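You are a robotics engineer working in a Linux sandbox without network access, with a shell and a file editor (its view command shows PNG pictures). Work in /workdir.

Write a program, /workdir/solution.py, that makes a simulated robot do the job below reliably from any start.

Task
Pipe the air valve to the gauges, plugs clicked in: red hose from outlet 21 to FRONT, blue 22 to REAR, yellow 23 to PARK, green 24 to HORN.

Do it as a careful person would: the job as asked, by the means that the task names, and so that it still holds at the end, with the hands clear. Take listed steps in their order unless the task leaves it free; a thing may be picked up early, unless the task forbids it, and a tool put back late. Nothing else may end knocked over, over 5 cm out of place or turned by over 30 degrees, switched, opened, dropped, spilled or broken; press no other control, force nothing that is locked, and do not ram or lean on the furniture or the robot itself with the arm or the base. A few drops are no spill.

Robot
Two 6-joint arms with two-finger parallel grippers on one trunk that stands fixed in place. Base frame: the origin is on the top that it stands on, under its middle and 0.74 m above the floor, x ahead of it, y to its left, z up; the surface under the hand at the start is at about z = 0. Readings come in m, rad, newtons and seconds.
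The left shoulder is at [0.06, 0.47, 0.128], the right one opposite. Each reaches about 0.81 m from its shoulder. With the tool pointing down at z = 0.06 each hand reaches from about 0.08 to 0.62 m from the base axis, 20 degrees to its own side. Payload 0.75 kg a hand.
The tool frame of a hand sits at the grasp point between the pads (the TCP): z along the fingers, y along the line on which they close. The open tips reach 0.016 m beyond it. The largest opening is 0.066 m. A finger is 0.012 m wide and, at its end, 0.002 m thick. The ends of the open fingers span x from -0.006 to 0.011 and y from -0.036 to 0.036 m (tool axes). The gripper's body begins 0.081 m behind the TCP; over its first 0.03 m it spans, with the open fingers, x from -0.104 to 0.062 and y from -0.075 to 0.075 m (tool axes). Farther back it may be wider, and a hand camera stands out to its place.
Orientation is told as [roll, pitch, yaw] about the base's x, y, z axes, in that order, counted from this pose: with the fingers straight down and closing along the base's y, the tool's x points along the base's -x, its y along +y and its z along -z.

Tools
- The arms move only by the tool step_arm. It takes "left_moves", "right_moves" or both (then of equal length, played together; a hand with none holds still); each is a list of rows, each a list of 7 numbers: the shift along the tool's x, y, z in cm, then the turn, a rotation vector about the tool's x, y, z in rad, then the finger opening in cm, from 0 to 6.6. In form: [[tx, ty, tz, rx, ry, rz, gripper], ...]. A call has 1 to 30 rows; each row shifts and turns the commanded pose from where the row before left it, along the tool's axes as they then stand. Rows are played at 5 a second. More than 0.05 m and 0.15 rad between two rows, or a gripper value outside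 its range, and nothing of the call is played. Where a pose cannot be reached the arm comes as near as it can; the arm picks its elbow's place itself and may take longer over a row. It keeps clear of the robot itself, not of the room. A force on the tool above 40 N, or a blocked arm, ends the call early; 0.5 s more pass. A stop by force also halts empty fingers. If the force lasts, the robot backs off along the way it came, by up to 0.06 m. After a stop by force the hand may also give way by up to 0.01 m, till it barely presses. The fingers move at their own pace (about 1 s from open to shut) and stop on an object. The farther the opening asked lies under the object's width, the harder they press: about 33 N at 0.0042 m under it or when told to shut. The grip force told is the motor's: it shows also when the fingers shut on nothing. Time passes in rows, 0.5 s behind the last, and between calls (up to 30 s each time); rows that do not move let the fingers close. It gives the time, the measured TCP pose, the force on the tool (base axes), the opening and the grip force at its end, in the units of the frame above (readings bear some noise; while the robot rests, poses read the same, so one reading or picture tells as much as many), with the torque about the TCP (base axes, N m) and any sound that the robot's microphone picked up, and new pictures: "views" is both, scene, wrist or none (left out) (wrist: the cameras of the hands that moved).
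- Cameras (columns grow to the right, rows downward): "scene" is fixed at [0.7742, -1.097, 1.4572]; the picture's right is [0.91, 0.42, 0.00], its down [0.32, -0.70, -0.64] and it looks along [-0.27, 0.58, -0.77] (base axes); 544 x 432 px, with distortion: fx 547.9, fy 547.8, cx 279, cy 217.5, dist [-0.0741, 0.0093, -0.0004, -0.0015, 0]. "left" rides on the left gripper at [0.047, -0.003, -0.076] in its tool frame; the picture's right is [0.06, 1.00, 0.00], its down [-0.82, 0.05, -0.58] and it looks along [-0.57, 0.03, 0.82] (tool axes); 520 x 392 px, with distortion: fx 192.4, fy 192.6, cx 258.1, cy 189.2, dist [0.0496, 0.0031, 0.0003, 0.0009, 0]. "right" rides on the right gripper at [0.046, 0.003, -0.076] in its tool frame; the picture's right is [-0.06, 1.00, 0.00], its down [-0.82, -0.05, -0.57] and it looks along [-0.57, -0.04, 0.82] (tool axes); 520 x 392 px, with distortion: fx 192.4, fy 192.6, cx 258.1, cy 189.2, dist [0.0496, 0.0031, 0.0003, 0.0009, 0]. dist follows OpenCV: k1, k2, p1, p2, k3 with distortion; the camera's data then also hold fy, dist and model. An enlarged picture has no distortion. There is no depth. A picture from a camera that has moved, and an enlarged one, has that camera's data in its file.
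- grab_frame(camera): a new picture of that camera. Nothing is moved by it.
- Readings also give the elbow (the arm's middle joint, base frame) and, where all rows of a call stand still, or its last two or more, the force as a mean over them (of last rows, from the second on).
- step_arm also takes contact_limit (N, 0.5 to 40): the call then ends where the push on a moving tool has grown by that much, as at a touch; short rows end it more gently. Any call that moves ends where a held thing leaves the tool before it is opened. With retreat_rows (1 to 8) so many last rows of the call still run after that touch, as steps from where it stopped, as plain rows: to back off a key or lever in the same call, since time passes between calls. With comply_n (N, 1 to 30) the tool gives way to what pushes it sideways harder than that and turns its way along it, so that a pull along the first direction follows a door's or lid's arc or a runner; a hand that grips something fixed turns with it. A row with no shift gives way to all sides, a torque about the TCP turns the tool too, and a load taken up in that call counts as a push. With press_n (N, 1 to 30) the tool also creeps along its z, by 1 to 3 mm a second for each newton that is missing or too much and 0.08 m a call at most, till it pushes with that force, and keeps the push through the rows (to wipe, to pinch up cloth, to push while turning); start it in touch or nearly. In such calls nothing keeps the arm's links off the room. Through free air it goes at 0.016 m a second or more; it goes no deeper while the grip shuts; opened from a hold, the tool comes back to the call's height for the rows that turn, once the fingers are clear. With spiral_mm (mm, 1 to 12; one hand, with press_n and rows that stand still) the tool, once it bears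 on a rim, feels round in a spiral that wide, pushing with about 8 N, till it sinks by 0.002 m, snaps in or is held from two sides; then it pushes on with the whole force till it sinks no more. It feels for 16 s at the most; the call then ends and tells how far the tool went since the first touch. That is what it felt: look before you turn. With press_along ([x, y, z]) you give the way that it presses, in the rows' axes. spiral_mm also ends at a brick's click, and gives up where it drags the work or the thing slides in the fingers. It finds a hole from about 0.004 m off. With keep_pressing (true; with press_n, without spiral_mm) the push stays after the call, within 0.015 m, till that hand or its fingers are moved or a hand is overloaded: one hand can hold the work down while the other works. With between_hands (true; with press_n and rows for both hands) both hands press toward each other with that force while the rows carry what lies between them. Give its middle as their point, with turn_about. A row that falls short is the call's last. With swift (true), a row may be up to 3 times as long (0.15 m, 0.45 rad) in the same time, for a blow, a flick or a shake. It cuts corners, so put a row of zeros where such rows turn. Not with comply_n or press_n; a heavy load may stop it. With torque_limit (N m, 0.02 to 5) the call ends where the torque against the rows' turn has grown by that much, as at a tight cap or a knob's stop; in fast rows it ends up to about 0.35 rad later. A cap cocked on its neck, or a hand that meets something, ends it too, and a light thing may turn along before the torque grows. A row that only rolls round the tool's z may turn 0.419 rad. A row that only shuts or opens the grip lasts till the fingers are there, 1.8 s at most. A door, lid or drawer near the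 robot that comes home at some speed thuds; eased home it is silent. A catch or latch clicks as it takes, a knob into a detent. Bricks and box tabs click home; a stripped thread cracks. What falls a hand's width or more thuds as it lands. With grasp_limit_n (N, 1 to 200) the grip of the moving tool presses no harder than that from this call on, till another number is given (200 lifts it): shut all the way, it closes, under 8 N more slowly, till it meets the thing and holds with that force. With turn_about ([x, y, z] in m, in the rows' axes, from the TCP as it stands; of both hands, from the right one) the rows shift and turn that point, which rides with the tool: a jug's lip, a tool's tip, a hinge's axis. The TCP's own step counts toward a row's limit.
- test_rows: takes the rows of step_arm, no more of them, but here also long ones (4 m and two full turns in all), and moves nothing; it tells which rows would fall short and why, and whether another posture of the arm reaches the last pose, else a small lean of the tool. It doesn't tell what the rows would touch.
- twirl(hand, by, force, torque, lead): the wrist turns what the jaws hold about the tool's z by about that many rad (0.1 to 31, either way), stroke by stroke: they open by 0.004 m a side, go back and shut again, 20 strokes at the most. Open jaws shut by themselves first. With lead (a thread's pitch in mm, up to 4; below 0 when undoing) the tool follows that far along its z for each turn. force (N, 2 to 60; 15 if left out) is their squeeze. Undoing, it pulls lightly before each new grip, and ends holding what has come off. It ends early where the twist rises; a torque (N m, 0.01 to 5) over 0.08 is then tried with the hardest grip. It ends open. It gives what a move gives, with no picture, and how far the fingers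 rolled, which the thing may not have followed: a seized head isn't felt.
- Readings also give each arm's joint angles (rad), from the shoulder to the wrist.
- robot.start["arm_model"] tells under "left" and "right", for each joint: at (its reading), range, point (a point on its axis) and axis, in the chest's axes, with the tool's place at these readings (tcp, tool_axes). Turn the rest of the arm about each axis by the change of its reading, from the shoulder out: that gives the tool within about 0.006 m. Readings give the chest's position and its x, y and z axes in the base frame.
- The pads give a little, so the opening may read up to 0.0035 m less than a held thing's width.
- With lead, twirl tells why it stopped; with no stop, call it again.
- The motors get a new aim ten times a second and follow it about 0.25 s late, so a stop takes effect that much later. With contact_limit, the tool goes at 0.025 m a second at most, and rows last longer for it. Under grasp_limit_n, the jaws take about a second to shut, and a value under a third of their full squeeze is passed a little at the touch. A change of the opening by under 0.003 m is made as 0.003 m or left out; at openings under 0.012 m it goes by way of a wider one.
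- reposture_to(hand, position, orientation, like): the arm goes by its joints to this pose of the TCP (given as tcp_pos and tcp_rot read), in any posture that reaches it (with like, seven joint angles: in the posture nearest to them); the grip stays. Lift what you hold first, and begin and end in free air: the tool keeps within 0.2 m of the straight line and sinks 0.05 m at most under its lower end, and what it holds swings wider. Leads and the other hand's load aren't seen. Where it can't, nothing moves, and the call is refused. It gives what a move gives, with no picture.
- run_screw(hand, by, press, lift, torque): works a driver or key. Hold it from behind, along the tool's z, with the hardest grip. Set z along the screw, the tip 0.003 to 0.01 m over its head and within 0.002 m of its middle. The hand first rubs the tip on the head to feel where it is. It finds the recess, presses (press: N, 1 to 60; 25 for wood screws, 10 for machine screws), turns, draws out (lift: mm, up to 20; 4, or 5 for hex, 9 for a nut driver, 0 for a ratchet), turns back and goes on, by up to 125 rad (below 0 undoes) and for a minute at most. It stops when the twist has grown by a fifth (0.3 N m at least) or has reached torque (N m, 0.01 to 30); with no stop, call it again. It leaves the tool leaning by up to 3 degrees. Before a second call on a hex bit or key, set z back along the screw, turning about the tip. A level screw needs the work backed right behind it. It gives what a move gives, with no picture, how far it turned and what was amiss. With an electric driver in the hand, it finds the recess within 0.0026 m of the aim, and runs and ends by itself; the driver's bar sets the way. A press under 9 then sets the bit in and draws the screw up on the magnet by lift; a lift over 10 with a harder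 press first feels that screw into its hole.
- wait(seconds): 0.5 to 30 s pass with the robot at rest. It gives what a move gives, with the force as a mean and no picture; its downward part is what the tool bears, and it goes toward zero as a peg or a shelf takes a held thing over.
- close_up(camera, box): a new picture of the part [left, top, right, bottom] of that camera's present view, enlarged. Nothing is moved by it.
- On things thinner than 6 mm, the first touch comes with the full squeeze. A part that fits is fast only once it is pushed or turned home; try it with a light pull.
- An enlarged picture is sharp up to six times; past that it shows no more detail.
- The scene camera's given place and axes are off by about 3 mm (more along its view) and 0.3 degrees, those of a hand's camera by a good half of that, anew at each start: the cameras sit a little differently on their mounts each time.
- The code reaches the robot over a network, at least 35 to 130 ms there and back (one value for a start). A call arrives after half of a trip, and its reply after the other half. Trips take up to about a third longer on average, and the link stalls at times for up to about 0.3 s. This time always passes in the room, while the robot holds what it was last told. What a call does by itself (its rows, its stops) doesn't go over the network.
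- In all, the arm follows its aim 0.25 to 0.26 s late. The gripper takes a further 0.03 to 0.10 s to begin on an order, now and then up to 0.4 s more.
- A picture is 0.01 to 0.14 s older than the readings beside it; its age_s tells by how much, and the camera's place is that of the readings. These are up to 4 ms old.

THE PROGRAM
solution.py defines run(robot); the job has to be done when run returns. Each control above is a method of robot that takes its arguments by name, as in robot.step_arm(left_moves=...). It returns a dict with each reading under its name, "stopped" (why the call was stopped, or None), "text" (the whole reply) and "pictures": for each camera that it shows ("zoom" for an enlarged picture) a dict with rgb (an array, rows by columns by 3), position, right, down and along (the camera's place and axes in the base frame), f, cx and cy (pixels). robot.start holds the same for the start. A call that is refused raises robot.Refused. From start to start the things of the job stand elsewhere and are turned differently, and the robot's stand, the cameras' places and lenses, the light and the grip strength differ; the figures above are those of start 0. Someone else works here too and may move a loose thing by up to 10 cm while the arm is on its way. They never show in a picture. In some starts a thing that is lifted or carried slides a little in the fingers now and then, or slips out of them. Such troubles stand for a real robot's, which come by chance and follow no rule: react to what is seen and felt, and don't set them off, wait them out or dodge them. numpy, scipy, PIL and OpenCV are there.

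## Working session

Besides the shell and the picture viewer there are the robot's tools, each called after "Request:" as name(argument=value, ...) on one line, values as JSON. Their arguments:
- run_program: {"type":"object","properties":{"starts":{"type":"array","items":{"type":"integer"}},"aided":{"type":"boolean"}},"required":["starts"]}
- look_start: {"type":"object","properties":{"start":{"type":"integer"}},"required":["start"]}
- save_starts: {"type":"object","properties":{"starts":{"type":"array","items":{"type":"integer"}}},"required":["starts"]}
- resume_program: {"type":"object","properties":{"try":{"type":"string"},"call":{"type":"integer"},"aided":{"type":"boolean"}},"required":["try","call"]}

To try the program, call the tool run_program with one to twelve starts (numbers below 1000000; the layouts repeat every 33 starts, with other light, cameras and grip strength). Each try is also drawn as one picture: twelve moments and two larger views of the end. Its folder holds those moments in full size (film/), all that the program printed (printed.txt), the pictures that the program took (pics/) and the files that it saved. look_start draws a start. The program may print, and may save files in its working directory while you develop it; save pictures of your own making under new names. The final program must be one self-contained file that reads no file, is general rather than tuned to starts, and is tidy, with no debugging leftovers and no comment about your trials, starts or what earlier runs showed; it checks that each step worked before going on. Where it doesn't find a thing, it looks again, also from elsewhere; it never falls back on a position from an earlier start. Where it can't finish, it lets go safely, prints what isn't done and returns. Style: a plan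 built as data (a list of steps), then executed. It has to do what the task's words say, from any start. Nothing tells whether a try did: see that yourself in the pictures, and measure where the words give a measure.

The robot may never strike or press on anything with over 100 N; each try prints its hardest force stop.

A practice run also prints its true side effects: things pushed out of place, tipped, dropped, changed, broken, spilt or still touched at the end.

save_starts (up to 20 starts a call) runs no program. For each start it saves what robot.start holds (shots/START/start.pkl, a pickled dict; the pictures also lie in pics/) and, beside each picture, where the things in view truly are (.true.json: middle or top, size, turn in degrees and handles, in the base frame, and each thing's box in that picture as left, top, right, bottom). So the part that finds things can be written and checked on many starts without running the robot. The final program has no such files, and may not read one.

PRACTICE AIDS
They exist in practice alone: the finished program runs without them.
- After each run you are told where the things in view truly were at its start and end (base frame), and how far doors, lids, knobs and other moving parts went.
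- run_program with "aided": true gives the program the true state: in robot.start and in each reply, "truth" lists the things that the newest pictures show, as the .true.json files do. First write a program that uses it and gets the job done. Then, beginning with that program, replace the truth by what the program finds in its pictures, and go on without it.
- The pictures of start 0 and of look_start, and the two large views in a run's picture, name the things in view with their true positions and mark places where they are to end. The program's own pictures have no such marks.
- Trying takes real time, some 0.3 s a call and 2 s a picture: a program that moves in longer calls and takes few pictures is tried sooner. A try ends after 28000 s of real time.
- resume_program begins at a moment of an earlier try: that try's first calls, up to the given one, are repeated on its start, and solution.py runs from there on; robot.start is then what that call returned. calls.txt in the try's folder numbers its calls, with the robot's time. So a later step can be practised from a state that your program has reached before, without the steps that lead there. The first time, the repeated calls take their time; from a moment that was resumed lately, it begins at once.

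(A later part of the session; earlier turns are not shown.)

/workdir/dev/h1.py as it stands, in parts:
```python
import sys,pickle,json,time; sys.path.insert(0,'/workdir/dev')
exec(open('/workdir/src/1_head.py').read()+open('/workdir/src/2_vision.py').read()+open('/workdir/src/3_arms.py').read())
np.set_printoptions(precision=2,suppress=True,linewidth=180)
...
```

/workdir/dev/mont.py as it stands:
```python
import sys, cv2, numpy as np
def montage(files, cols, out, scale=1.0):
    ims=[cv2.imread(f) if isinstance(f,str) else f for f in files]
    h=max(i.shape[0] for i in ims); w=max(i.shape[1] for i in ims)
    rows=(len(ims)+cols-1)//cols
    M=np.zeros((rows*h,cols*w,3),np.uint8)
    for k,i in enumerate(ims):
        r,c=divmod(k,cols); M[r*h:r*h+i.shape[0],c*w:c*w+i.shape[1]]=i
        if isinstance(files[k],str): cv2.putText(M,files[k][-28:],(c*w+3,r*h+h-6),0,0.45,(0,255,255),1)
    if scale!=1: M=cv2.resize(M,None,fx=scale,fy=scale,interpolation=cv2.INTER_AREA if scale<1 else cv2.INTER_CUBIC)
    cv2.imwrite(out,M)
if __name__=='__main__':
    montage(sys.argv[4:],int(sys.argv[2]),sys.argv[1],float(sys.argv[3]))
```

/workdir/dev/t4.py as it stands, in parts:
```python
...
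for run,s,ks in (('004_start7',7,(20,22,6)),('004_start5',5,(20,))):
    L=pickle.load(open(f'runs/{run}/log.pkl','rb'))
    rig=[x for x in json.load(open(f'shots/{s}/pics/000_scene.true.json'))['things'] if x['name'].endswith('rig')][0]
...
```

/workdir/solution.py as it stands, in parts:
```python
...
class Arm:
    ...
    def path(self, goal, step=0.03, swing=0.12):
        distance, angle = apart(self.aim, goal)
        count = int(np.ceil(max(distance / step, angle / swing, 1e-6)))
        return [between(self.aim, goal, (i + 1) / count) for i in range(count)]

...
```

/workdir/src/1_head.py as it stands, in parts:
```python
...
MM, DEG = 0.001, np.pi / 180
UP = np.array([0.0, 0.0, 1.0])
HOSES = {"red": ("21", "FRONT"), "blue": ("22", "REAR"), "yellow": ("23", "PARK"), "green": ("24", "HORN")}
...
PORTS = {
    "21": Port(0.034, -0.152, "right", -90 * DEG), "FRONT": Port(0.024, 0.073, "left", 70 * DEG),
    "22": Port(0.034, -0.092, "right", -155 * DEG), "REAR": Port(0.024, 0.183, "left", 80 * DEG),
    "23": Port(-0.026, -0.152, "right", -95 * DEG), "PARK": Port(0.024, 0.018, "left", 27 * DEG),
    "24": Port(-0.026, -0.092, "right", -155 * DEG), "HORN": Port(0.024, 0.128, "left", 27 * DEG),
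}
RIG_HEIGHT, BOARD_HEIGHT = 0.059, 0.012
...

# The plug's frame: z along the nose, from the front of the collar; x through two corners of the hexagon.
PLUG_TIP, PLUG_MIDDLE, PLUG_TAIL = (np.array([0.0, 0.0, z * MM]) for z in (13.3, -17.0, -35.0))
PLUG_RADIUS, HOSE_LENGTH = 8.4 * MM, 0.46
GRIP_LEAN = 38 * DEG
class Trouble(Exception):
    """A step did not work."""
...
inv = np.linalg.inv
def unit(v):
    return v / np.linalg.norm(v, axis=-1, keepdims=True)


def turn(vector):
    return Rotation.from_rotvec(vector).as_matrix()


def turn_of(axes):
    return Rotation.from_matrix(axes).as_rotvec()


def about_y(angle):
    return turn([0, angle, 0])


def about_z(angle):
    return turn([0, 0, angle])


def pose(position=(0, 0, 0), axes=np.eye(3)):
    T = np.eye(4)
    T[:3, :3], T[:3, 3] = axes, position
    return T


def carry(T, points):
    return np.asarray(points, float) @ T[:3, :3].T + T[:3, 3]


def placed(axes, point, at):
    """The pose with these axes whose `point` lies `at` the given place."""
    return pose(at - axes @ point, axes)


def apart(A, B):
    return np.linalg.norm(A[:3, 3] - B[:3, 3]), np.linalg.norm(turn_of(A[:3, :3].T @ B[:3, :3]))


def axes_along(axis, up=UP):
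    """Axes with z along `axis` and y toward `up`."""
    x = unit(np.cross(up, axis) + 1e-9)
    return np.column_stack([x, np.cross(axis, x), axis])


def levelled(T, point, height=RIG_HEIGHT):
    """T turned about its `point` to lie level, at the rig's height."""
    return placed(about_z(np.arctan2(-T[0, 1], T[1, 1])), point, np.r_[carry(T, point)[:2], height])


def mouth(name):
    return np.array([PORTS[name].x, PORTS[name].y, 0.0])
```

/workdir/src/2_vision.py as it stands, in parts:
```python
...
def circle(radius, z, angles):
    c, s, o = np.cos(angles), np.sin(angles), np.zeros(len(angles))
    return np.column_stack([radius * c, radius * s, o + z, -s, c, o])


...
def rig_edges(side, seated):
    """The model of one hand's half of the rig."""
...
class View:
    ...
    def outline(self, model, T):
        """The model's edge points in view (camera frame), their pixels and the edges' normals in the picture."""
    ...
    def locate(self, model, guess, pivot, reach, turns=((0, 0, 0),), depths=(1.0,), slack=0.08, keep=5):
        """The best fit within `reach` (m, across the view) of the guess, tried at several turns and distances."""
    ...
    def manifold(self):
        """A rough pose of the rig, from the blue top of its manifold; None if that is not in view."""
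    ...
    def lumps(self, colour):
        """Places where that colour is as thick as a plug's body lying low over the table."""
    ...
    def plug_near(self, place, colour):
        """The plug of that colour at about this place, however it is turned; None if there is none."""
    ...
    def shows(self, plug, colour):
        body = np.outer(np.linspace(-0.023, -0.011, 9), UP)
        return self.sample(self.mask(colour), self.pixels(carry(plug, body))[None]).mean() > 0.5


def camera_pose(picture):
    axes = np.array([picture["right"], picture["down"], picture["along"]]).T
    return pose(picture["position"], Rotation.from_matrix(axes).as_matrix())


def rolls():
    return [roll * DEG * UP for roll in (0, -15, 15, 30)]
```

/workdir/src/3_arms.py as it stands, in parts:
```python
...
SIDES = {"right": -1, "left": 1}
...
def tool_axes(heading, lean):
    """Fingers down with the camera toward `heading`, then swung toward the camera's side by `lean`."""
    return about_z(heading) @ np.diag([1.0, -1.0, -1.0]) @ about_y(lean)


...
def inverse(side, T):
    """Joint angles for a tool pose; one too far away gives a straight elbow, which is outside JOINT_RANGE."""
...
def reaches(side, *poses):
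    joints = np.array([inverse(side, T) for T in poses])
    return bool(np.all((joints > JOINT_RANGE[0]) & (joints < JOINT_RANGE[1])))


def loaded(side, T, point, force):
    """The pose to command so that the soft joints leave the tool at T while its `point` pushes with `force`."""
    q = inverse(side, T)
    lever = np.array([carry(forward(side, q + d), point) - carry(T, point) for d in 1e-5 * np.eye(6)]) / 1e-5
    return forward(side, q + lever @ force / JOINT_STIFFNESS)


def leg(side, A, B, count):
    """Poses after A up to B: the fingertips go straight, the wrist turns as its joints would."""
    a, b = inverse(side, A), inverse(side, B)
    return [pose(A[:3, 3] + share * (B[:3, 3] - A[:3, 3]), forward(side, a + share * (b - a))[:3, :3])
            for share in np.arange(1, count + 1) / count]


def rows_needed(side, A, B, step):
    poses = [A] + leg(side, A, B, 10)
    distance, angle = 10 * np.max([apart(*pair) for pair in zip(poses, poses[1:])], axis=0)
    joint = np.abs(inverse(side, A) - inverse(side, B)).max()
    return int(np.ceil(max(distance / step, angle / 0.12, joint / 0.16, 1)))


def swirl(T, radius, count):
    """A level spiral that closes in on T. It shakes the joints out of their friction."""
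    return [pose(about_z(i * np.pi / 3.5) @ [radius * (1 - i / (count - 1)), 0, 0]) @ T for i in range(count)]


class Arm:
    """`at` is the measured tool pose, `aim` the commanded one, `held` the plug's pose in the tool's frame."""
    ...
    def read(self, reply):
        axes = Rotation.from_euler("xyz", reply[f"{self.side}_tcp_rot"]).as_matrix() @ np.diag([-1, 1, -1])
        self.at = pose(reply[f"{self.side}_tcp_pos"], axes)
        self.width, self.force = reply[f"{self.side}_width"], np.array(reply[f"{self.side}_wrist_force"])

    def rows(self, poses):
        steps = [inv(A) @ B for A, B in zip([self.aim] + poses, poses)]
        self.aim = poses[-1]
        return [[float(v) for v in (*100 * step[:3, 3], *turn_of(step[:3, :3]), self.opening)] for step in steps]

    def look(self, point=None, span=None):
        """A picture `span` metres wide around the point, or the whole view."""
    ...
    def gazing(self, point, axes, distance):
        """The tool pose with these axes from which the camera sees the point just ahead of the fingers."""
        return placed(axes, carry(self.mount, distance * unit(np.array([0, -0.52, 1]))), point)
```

```bash
cd /workdir; python - <<'EOF'
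s=open('src/1_head.py').read()
s=s.replace('"right", -90 * DEG), "FRONT"','"right", -85 * DEG), "FRONT"').replace('"right", -95 * DEG)','"right", -75 * DEG)').replace('27 * DEG','24 * DEG')
s=s.replace('''
# The plug's frame''','''BLOCKS = [  # x from, x to, y from, y to, top: the plate, the valve, the manifold and the gauges
    (-0.070, 0.070, -0.225, 0.225, -0.041), (-0.046, 0.061, -0.200, -0.040, -0.003),
    (0.007, 0.058, -0.010, 0.210, -0.003), (-0.070, -0.012, -0.010, 0.210, 0.045)]

# The plug's frame''')
open('src/1_head.py','w').write(s)
EOF
cat > src/4_job.py <<'EOF'


# ---------------------------------------------------------------- grasps

GRIP_OPENING = 3.0
HULL = np.array([(x, y, z) for z, half_x, half_y in ((0.014, 0.006, 0.018), (-0.010, 0.012, 0.028), (-0.040, 0.018, 0.040),
                                                    (-0.081, 0.030, 0.060), (-0.110, 0.030, 0.060))
                 for x in (-half_x, 0, half_x) for y in np.linspace(-half_y, half_y, 5)]
                + [(x, y, -0.085) for x in (0.062, -0.070, -0.104) for y in (-0.022, 0.022)])


def grip_on_plug(lean):
    """The tool's pose in the frame of a plug whose y points to the side the hand comes from."""
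    axes = np.array([[0, 1, 0], [0, 0, 1], [1, 0, 0]]) @ tool_axes(0, lean)
    return pose(PLUG_MIDDLE + [0, 0.008, -0.015 * np.sin(lean)], axes)


def raised(grasp, lean, height):
    return grasp @ pose(about_y(-lean) @ [0, 0, -height])


def clear(tool, rig, seated):
    """Whether the gripper keeps off the table, the rig and the seated plugs."""
    x, y, z = carry(inv(rig) @ tool, HULL).T
    plugs = [(p.x - 0.012, p.x + 0.012, p.y - 0.012, p.y + 0.012, 0.05) for p in map(PORTS.get, seated)]
    margin = 0.005
    return z.min() > -RIG_HEIGHT - 0.012 and not any(
        np.any((x > x0 - margin) & (x < x1 + margin) & (y > y0 - margin) & (y < y1 + margin) & (z < top - 0.012))
        for x0, x1, y0, y1, top in BLOCKS + plugs)


def find_grasp(arm, plug, lean, seated):
    """The tool pose on the plug, from as near straight above as arm and rig allow; None if there is none."""
    axis = plug[:3, 2]
    most = 180 if abs(axis[2]) > 0.6 else 20
    for roll in sorted(np.arange(-most, most + 1, 10), key=abs):
        grasp = pose(plug[:3, 3], axes_along(axis) @ about_z(roll * DEG)) @ grip_on_plug(lean)
        way = [raised(grasp, lean, height) for height in (0, 0.03, 0.06)]
        if reaches(arm.side, *way) and all(clear(T, arm.rig, seated) for T in way):
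            return grasp
    return None


def lying(rig, x, y, side):
    """A plug that lies on the board with its middle at this place of the rig's frame, the nose outward."""
    axes = axes_along(np.array([0, SIDES[side], 0.0]))
    return rig @ placed(axes, PLUG_MIDDLE, np.array([x, y, BOARD_HEIGHT + 0.0075 - RIG_HEIGHT]))


def nose_down(arm, rig, tip, heading):
    """The tool pose that holds its plug upright with the tip at this place of the rig's frame."""
    axes = tool_axes(heading, GRIP_LEAN - np.pi / 2)
    swing = np.cross(axes @ arm.held[:3, 2], -UP)
    axes = turn(unit(swing + 1e-12) * np.arcsin(np.linalg.norm(swing))) @ axes
    return rig @ placed(axes, carry(arm.held, PLUG_TIP), np.asarray(tip, float))


def stand_off(name, heading, height=0.06):
    return mouth(name) + about_z(heading) @ [0.04, 0, height]


def heading_at(arm, name):
    """The port's heading, turned toward the arm's own side as far as its reach demands."""
    for heading in PORTS[name].heading + SIDES[arm.side] * np.arange(0, 31, 3) * DEG:
        if reaches(arm.side, *(nose_down(arm, arm.rig, tip, heading) for tip in (mouth(name), stand_off(name, heading)))):
            return heading
    raise Trouble(f"port {name} is out of reach as the plug is held")


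# ---------------------------------------------------------------- the job

class Job:
    def __init__(self, robot):
        self.robot = robot
        self.arms = {side: Arm(robot, side) for side in SIDES}
        self.seated, self.plugs, self.snapped = set(), {}, False

    def arm_of(self, name):
        return self.arms[PORTS[name].side]

    # ---- moving

    def play(self, paths, **options):
        """Plays equally long lists of tool poses, one for each arm that moves. Gives why it stopped, if it did."""
        stopped = None
        for first in range(0, len(next(iter(paths.values()))), 30):
            moves = {f"{arm.side}_moves": arm.rows(path[first:first + 30]) for arm, path in paths.items()}
            reply = self.robot.step_arm(**moves, **options)
            self.snapped |= "snap" in reply["text"]
            stopped = reply["stopped"]
            for arm in self.arms.values():
                arm.read(reply)
                if stopped and arm in paths:
                    arm.aim = arm.at
            if stopped:
                break
        for arm in self.arms.values():
            if arm.held is not None and arm.width < 0.0105:
                arm.held = None
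                raise Trouble(f"the plug slipped out of the {arm.side} hand")
        if stopped and "contact_limit" not in options:
            raise Trouble(f"a move was stopped: {stopped}")
        return stopped

    def move(self, routes, step=0.03, **options):
        """Takes each arm through its waypoints, in step with the other."""
        paths = {arm: [arm.aim] for arm in routes}
        for goals in zip(*routes.values()):
            count = max(rows_needed(arm.side, paths[arm][-1], goal, step) for arm, goal in zip(routes, goals))
            for arm, goal in zip(routes, goals):
                paths[arm] += leg(arm.side, paths[arm][-1], goal, count)
        return self.play({arm: path[1:] for arm, path in paths.items()}, **options)

    def settle(self, arm, goal, tolerance):
        """Brings the tool closer to the goal than the joints' friction lets a plain move."""
        for _ in range(4):
            self.play({arm: leg(arm.side, arm.aim, goal, rows_needed(arm.side, arm.aim, goal, 0.01)) + swirl(goal, 0.006, 11)})
            arm.aim = arm.at
            distance, angle = apart(arm.at, goal)
            if distance < tolerance and angle < 1 * DEG:
                break

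    def set_fingers(self, arm, opening):
        arm.opening = opening
        self.play({arm: [arm.aim] * 3})

    def home(self, arm):
        axes = arm.rig[:3, :3] @ tool_axes(SIDES[arm.side] * np.pi / 2, -12 * DEG)
        return arm.gazing(self.front(arm), axes, 0.30)

    @staticmethod
    def front(arm):
        return carry(lying(arm.rig, 0.167, 0.255 * SIDES[arm.side], arm.side), PLUG_MIDDLE)

    # ---- looking

    def sight_rig(self, arm, view, pivot, reach):
        """Fits the arm's half of the rig in the view, keeps its place and gives its pose as this view shows it."""
        wide = reach > 0.01
        turns = [yaw * DEG * UP for yaw in ((0, -2, 2, -4, 4, -6, 6) if wide else (0,))]
        depths = (1, 0.96, 1.04, 0.92, 1.08) if wide else (1, 0.98, 1.02)
        rig, match = view.locate(rig_edges(arm.side, self.seated), arm.rig, pivot, reach, turns, depths, slack=0.05)
        if match < 0.3:
            return None
        arm.rig = levelled(rig, pivot, carry(rig, pivot)[2])
        return rig

    def survey(self):
        """Finds the rig from high above; then each hand takes a closer look at its own ports."""
        for x, y, heading in ((0.27, 0.12, 180), (0.27, 0.22, 150), (0.35, 0.12, 180), (0.20, 0.18, 130)):
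            self.move({arm: [pose((x, y * SIDES[arm.side], 0.33), tool_axes(heading * DEG * SIDES[arm.side], 5 * DEG))]
                       for arm in self.arms.values()})
            for scout in self.arms.values():
                rough = scout.look().manifold()
                if rough is not None and self.survey_closely(rough):
                    return
        raise Trouble("the rig is not found")

    def survey_closely(self, rough):
        middles = {arm: np.mean([mouth(name) for name in PORTS if self.arm_of(name) is arm], axis=0)
                   for arm in self.arms.values()}
        distance = 0.36 if self.seated else 0.22
        self.move({arm: [arm.gazing(carry(rough, middle), tool_axes(np.pi, 5 * DEG), distance)]
                   for arm, middle in middles.items()})
        for arm, middle in middles.items():
            arm.rig = rough
            if self.sight_rig(arm, arm.look(carry(rough, middle), 0.34), middle, 0.06) is None:
                return False
        return True

    def plugs_in(self, arm, view, colour, near, wanted=1):
        """The loose plugs of that colour in the view, those closest to the given place first."""
        found = []
        for place in sorted(view.lumps(colour), key=lambda place: np.linalg.norm(place - near))[:6]:
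            taken = [carry(arm.rig, mouth(name)) for name in PORTS if colour == "yellow" or name in self.seated]
            taken += [carry(plug, PLUG_MIDDLE) for plug in found]
            if any(np.linalg.norm((place - other)[:2]) < 0.025 for other in taken):
                continue
            plug = arm.look(place, 0.11).plug_near(place, colour)
            if plug is not None:
                found.append(plug)
            if len(found) == wanted:
                break
        return found

    def find(self, colour, names):
        """Finds a plug of the hose for each of these ports, first in front of the rig."""
        self.plugs = {}
        arms = [self.arm_of(name) for name in names]
        for arm in arms:
            arm.opening = 6.6
        self.move({arm: [self.home(arm)] for arm in arms})
        for arm in arms:
            found = self.plugs_in(arm, arm.look(self.front(arm), 0.42), colour, self.front(arm))
            if not found:
                raise Trouble(f"a {colour} plug is not found")
            self.plugs[arm] = found[0]

    def sight_held(self, arm, view):
        turns = [[pitch * DEG, 0, 0] + roll for pitch in (0, -10, 10, -20, 20) for roll in rolls()]
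        plug, match = view.locate(plug_edges, arm.at @ arm.held, PLUG_MIDDLE, 0.015, turns, (1, 0.95, 1.05), slack=0.15)
        if match < 0.5:
            raise Trouble(f"the plug is not seen in the {arm.side} hand")
        arm.held = inv(arm.at) @ pose(plug[:3, 3], axes_along(plug[:3, 2], -arm.at[:3, 2]))

    def sight_port(self, arm, name, reach):
        """Measures the held plug and the rig in one picture. Gives the port's pose."""
        view = arm.look(carry(arm.at @ arm.held, PLUG_TIP), 0.135)
        self.sight_held(arm, view)
        rig = self.sight_rig(arm, view, mouth(name), reach)
        if rig is None:
            raise Trouble(f"port {name} is not seen")
        return rig @ pose(mouth(name))

    # ---- taking and bringing

    def grip(self, arm, colour, lean):
        plug = self.plugs[arm]
        arm.opening = 6.6
        for height in (0.06, 0.025):
            grasp = find_grasp(arm, plug, lean, self.seated)
            if grasp is None:
                raise Trouble(f"the {colour} plug cannot be gripped where it lies")
            self.move({arm: [raised(grasp, lean, height)]})
            arm.opening = GRIP_OPENING
            view = arm.look(carry(plug, PLUG_MIDDLE), 0.12)
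            turns = [[0, yaw * DEG, 0] + roll for yaw in (0, -6, 6) for roll in rolls()]
            plug, match = view.locate(plug_edges, plug, PLUG_MIDDLE, 0.03, turns, (1, 0.9, 1.1), slack=0.15)
            if match < 0.6 or not view.shows(plug, colour):
                raise Trouble(f"the {colour} plug is no longer where it was")
        grasp = find_grasp(arm, plug, lean, self.seated)
        if grasp is None:
            raise Trouble(f"the {colour} plug cannot be gripped where it lies")
        self.settle(arm, raised(grasp, lean, 0.022), 0.002)
        self.move({arm: [raised(grasp, lean, -0.010)]}, step=0.003, contact_limit=5)
        self.set_fingers(arm, 0)
        arm.aim = arm.at
        if not 0.0115 < arm.width < 0.0185:
            raise Trouble(f"the {arm.side} hand missed the {colour} plug")
        arm.held = inv(grip_on_plug(lean))
        self.sight_held(arm, arm.look(carry(arm.at @ arm.held, PLUG_MIDDLE), 0.10))

    def take(self, colour, name):
        self.grip(self.arm_of(name), colour, GRIP_LEAN)

    def make_room(self, colour, name):
        """Lays a plug down afresh, if it lies where its hand cannot take it as the port needs."""
        arm = self.arm_of(name)
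        plug = self.plugs[arm]
        if self.handy(arm, plug):
            return
        x, y, _ = carry(inv(arm.rig) @ plug, PLUG_MIDDLE)
        outward = SIDES[arm.side]
        places = (lying(arm.rig, np.clip(x, 0.115, 0.23), outward * far, arm.side)
                  for far in np.arange(np.clip(outward * y, 0.20, 0.30), 0.40, 0.01))
        place = next((place for place in places if self.handy(arm, place, 0.015)), None)
        lean = next((lean for lean in np.array([15, 0, -15, -30]) * DEG if self.handy(arm, plug, lean=lean)), None)
        if place is None or lean is None:
            raise Trouble(f"the {colour} plug is out of reach")
        self.grip(arm, colour, lean)
        down = place @ inv(arm.held)
        self.move({arm: [pose(0.03 * UP) @ arm.aim, pose(0.03 * UP) @ down]}, step=0.015)
        self.put_down(arm, down)
        self.plugs[arm] = arm.at @ inv(down) @ place
        self.move({arm: [pose(0.06 * UP) @ arm.aim]})

    def handy(self, arm, plug, spare=0.006, lean=GRIP_LEAN):
        shifts = spare * np.array([[1, -SIDES[arm.side], 0], [-1, 0, 0]])
        return all(find_grasp(arm, pose(shift) @ plug, lean, self.seated) is not None for shift in shifts)

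    def put_down(self, arm, down):
        self.move({arm: [pose(-0.012 * UP) @ down]}, step=0.004, contact_limit=5)
        arm.held = None
        self.set_fingers(arm, GRIP_OPENING)

    def bring(self, names):
        """Bends the hose into an arch in front of the rig and carries it over the other hoses to its ports."""
        routes = {}
        for name in names:
            arm = self.arm_of(name)
            outward, heading = SIDES[arm.side], heading_at(arm, name)
            start = pose(0.03 * UP + 0.005 * arm.rig[:3, 1] * -outward) @ arm.aim
            upright = nose_down(arm, arm.rig, (0.13, 0.13 * outward, 0.07), outward * np.pi / 2)
            tail = carry(arm.held, PLUG_TAIL)
            shift = carry(upright, tail) - carry(start, tail)
            shares = np.arange(1, 10) / 9
            bend = [placed(T[:3, :3], tail, carry(start, tail) + shift * [s ** 1.6, s ** 1.6, s])
                    for T, s in zip(leg(arm.side, start, upright, 9), shares)]
            if arm.side == "right":
                over = [nose_down(arm, arm.rig, (0.12, -0.13, 0.23), -np.pi / 2),
                        nose_down(arm, arm.rig, stand_off(name, heading, 0.23), heading)]
            else:
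                over = [nose_down(arm, arm.rig, (0.11, 0.13, 0.17), 80 * DEG),
                        nose_down(arm, arm.rig, (0.08, min(PORTS[name].y + 0.05, 0.18), 0.17), 75 * DEG)]
            routes[arm] = [start, *bend, *over, nose_down(arm, arm.rig, stand_off(name, heading), heading)]
        self.move(routes, step=0.025)

    # ---- plugging in

    def tip(self, arm, port):
        return carry(inv(port) @ arm.at @ arm.held, PLUG_TIP)

    def lean_on(self, arm, port, heading, force, trim=(0, 0), rows=12):
        """Wiggles the plug while it bears on the port with this force, so that it neither misses nor jams."""
        goal = nose_down(arm, port, (*trim, min(self.tip(arm, port)[2], 0)), heading)
        aim = loaded(arm.side, goal, carry(arm.held, PLUG_TIP), -force * port[:3, 2])
        self.play({arm: leg(arm.side, arm.aim, aim, rows_needed(arm.side, arm.aim, aim, 0.01)) + swirl(aim, 0.004, rows)})

    def enter(self, arm, name, heading):
        """Sets the nose into the port's mouth. Gives the port's pose."""
        port = self.sight_port(arm, name, 0.035)
        for _ in range(4):
            self.move({arm: [nose_down(arm, port, 0.02 * UP, heading)]}, step=0.015)
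            port = self.sight_port(arm, name, 0.012)
            self.settle(arm, nose_down(arm, port, 0.006 * UP, heading), 0.0015)
            port = self.sight_port(arm, name, 0.004)
            trim = np.zeros(2)
            for force in (3, 5, 5, 6):
                self.lean_on(arm, port, heading, force, trim, 20)
                tip = self.tip(arm, port)
                if tip[2] < -0.0015 or np.linalg.norm(tip[:2]) > 0.007:
                    break
                trim -= 0.6 * tip[:2]
            port = self.sight_port(arm, name, 0.004)
            tip = self.tip(arm, port)
            if tip[2] < -0.0012 and np.linalg.norm(tip[:2]) < 0.0025:
                return port
        raise Trouble(f"the plug does not enter port {name}")

    def seat(self, name):
        arm = self.arm_of(name)
        heading = heading_at(arm, name)
        port = self.enter(arm, name, heading)
        self.snapped = False
        for force in (9, 13, 17, 20, 23, 26, 29, 32, 35):
            self.lean_on(arm, port, heading, force)
            if self.snapped or self.tip(arm, port)[2] < -0.016:
                break
        if not self.snapped:
            raise Trouble(f"the plug does not click into port {name}")
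        self.seated.add(name)
        self.move({arm: [arm.at]}, step=0.008)
        back = [nose_down(arm, port, about_z(heading) @ [0.04, 0, height], heading) for height in (0.0, 0.06)]
        if arm.side == "right":
            back.append(nose_down(arm, arm.rig, stand_off(name, heading, 0.22), heading))
        arm.held = None
        self.set_fingers(arm, 2.6)
        self.move({arm: back + [self.home(arm)]})


def plan(job):
    """The steps that are left, as (action, arguments...)."""
    steps = [("survey",)]
    for colour, ports in HOSES.items():
        names = [name for name in ports if name not in job.seated]
        if names:
            steps += [("find", colour, names)]
            steps += [("make_room", colour, name) for name in names]
            steps += [("take", colour, name) for name in names]
            steps += [("bring", names)]
            steps += [("seat", name) for name in names]
    return steps


def run(robot):
    job = Job(robot)
    for action, *arguments in plan(job):
        getattr(job, action)(*arguments)
EOF
cat > dev/harness.py <<'EOF'


# ================= trial harness (not part of the final program)
import pickle as _pk, time as _time, traceback as _tb
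np.set_printoptions(precision=1, suppress=True, linewidth=200)
_LOG, _TXT, _S = [], [], dict(t=0, step='', calls=0)
def _p(*a): _TXT.append(f"{_S['t']:.0f} " + ' '.join(map(str, a)))
def _wrap(cls, name, after=None, before=None):
    f = getattr(cls, name)
    def g(*a, **k):
        if before: before(*a, **k)
        r = f(*a, **k)
        if after: after(r, *a, **k)
        return r
    setattr(cls, name, g)
class _Robot:
    def __init__(s, r): s.r, s.start, s.Refused = r, r.start, r.Refused
    def close_up(s, **k):
        r = s.r.close_up(**k); p = r['pictures']['zoom']
        _LOG.append(dict(cam=k['camera'], pic=dict(p, rgb=cv2.imencode('.jpg', p['rgb'][..., ::-1], [1, 97])[1]), tag=_S['step'], fits=[], t=_S['t']))
        _S['calls'] += 1
        return r
    def step_arm(s, **k):
        r = s.r.step_arm(**k); _S['t'] = r['time_s']; _S['calls'] += 1
        ex = [l for l in r['text'].split('\n') if not l.startswith(('left_', 'right_', 'chest', 'time_s', 'left joints', 'right joints', 'stopped in', 'stops so far'))]
        if ex or (r['stopped'] and 'as was asked' not in r['stopped']): _p('  !! call', _S['calls'], (r['stopped'] or '')[:150], ex)
        return r
def _loc(r, v, model, guess, pivot, reach, *a, **k):
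    T, q = r; kind = 'plug' if model is plug_edges else 'rig'
    if q > 0: _LOG[-1]['fits'].append((kind, T, q, v.outline(model, T)[1], guess, np.array(pivot), reach))
    _p(f'    pic {len(_LOG)-1} {kind} q {q:.2f} d', (carry(T, pivot) - carry(guess, pivot)) * 1000, 'rot', np.degrees(turn_of(T[:3, :3] @ guess[:3, :3].T)))
_wrap(View, 'locate', _loc)
def _sp(port, job, arm, name, reach):
    _p(f'  sight {name} tip', job.tip(arm, port) * 1000, 'axis', np.degrees((inv(port) @ arm.at @ arm.held)[:2, 2]), 'held', arm.held[:3, 3] * 1000, np.degrees(np.arctan2(*arm.held[[0, 2], 2])).round(1))
_wrap(Job, 'sight_port', _sp)
_wrap(Job, 'lean_on', lambda r, job, arm, port, h, f, *a, **k: _p(f'  lean {f} tip', job.tip(arm, port) * 1000, 'F', arm.force, 'w', arm.width, 'call', _S['calls']))
_wrap(Job, 'settle', lambda r, job, arm, goal, tol: _p('  settled', (arm.at[:3, 3] - goal[:3, 3]) * 1000, round(np.degrees(apart(arm.at, goal)[1]), 1)))
_wrap(Job, 'grip', lambda r, job, arm, c, lean: _p(f'  gripped {arm.side} lean {lean/DEG:.0f} w', arm.width, 'held', arm.held[:3, 3] * 1000, np.degrees(np.arctan2(*arm.held[[0, 2], 2])).round(1), 'z', arm.at[2, 3].round(4)))
def _mv(r, job, routes, *a, **k):
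    for arm, route in routes.items():
        bad = [i for i, T in enumerate(route) if not reaches(arm.side, T)]
        _p(f'    moved {arm.side}', (arm.at[:3, 3] - route[-1][:3, 3]) * 1000, *(['UNREACH', bad, inverse(arm.side, route[bad[0]]).round(2).tolist()] if bad else []))
_wrap(Job, 'move', _mv)
def _step(name):
    def before(job, *a):
        _S['step'] = name + ' ' + ' '.join(map(str, a)); _S['job'] = job; _p('STEP', _S['step'], 'call', _S['calls'])
    return before
for _n in ('survey', 'find', 'make_room', 'take', 'bring', 'seat', 'recover', 'inspect'):
    if hasattr(Job, _n): _wrap(Job, _n, before=_step(_n))
_ti = Trouble.__init__
def _trouble(self, *a):
    _ti(self, *a); _p('TROUBLE', *a); print(f"{_S['t']:.0f}s [{_S['step']}]", *a)
Trouble.__init__ = _trouble
_run = run
def run(robot):
    R = _Robot(robot); t0 = _time.time()
    try: _run(R)
    except Exception as e:
        _p(_tb.format_exc()); print('EXC', repr(e)[:200])
    finally:
        job = _S.get('job')
        if job is not None:
            print('seated', len(job.seated), 'real', round(_time.time() - t0))
            if job.arms['left'].rig is not None:
                sc = robot.start['pictures']['scene']; c = carry(inv(camera_pose(sc)), job.arms['left'].rig[:3, 3] + [0.04, 0, 0.06]); c = c[:2] / c[2] * sc['f'] + [sc['cx'], sc['cy']]
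                x, y = np.clip(c - [90, 71], 0, [544 - 180, 432 - 143]); _S['step'] = 'end'
                R.close_up(camera='scene', box=[int(x), int(y), int(x) + 180, int(y) + 143])
        _pk.dump(_LOG, open('log.pkl', 'wb')); open('trace.txt', 'w').write('\n'.join(_TXT))
EOF
cat > build.sh <<'EOF'
#!/bin/sh
cd /workdir; cat src/1_head.py src/2_vision.py src/3_arms.py src/4_job.py > core.py
if [ "$1" = final ]; then cp core.py solution.py; else cat core.py dev/harness.py $1 > solution.py; fi
python -c "import ast;ast.parse(open('/workdir/solution.py').read())"
EOF
cat > dev/showlog.py <<'EOF'
import sys,pickle,glob; sys.path.insert(0,'/workdir/dev')
from mont import *
def load(run):
    L=pickle.load(open(glob.glob(f'/workdir/runs/{run}*')[0]+'/log.pkl','rb'))
    for l in L:
        if l['pic']['rgb'].ndim<3: l['pic']['rgb']=np.ascontiguousarray(cv2.imdecode(l['pic']['rgb'],1)[...,::-1])
    return L
def render(l,label,fit=True):
    im=np.ascontiguousarray(l['pic']['rgb'][...,::-1])
    for n,f in enumerate(l.get('fits',[])):
        if fit:
            for p in f[3]: cv2.circle(im,tuple(int(x*16) for x in p),9,(0,255,0) if f[0]=='plug' else (255,255,0),-1,cv2.LINE_AA,4)
        cv2.putText(im,f'{f[0]} {f[2]:.2f}',(3+110*n,385),0,0.6,(0,255,255),2)
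    cv2.putText(im,f"{label} {l['cam'][0]} {l['tag']}",(3,16),0,0.55,(255,0,255),2)
    return im
if __name__=='__main__':
    # usage: showlog.py cols scale RUN:idx RUN:idx ...
    ims=[]
    for a in sys.argv[3:]:
        run,idx=a.split(':');L=load(run);idx=range(len(L)) if idx=='all' else eval(idx)
        for i in ([idx] if isinstance(idx,int) else idx):
            if i<len(L): ims.append(render(L[i],f'{run[-3:]}/{i%len(L)}'))
    montage(ims,int(sys.argv[1]),'/workdir/view/a.png',float(sys.argv[2]))
EOF
chmod +x build.sh; ./build.sh
```

```text
(no output)
```

Request:
run_program(starts=[8])

```text
start 8: the program ran to its end; ended at 111 s after 59 calls; force stops 0; side effects: air red hose a is still touched; air red hose b is still touched; picture: runs/018_start8/film.png
truly, at the start (base frame, m): red air hose middle [0.378, -0.034, 0.016]; red hose plug middle [0.383, -0.287, 0.019], turned -88.0 degrees; red hose plug middle [0.375, 0.22, 0.019], turned -87.0 degrees; blue air hose middle [0.458, -0.033, 0.016]; blue hose plug middle [0.463, -0.286, 0.019], turned -88.0 degrees; blue hose plug middle [0.455, 0.221, 0.019], turned -88.0 degrees; yellow air hose middle [0.339, -0.098, 0.016]; yellow hose plug middle [0.344, -0.352, 0.019], turned -88.0 degrees; yellow hose plug middle [0.336, 0.155, 0.019], turned -88.0 degrees; green air hose middle [0.419, -0.097, 0.016]; green hose plug middle [0.424, -0.351, 0.019], turned -88.0 degrees; green hose plug middle [0.416, 0.156, 0.019], turned -88.0 degrees; air valve test rig middle [0.233, -0.068, 0.058], turned 91.0 degrees; air valve job board middle [0.321, -0.067, 0.006], turned 91.0 degrees
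truly, at the end (base frame, m): red air hose middle [0.263, -0.097, 0.229]; red hose plug middle [0.268, -0.217, 0.08], turned 99.0 degrees; red hose plug middle [0.265, 0.044, 0.139], turned 69.0 degrees; blue air hose middle [0.458, -0.033, 0.016]; blue hose plug middle [0.463, -0.286, 0.019], turned -88.0 degrees; blue hose plug middle [0.455, 0.221, 0.019], turned -88.0 degrees; yellow air hose middle [0.339, -0.098, 0.016]; yellow hose plug middle [0.344, -0.352, 0.019], turned -88.0 degrees; yellow hose plug middle [0.336, 0.155, 0.019], turned -88.0 degrees; green air hose middle [0.419, -0.097, 0.016]; green hose plug middle [0.424, -0.351, 0.019], turned -88.0 degrees; green hose plug middle [0.416, 0.156, 0.019], turned -88.0 degrees; air valve test rig middle [0.233, -0.068, 0.058], turned 91.0 degrees; air valve job board middle [0.321, -0.067, 0.006], turned 91.0 degrees
110s [seat 21] the plug does not enter port 21
EXC Trouble('the plug does not enter port 21')
seated 0 real 181
```

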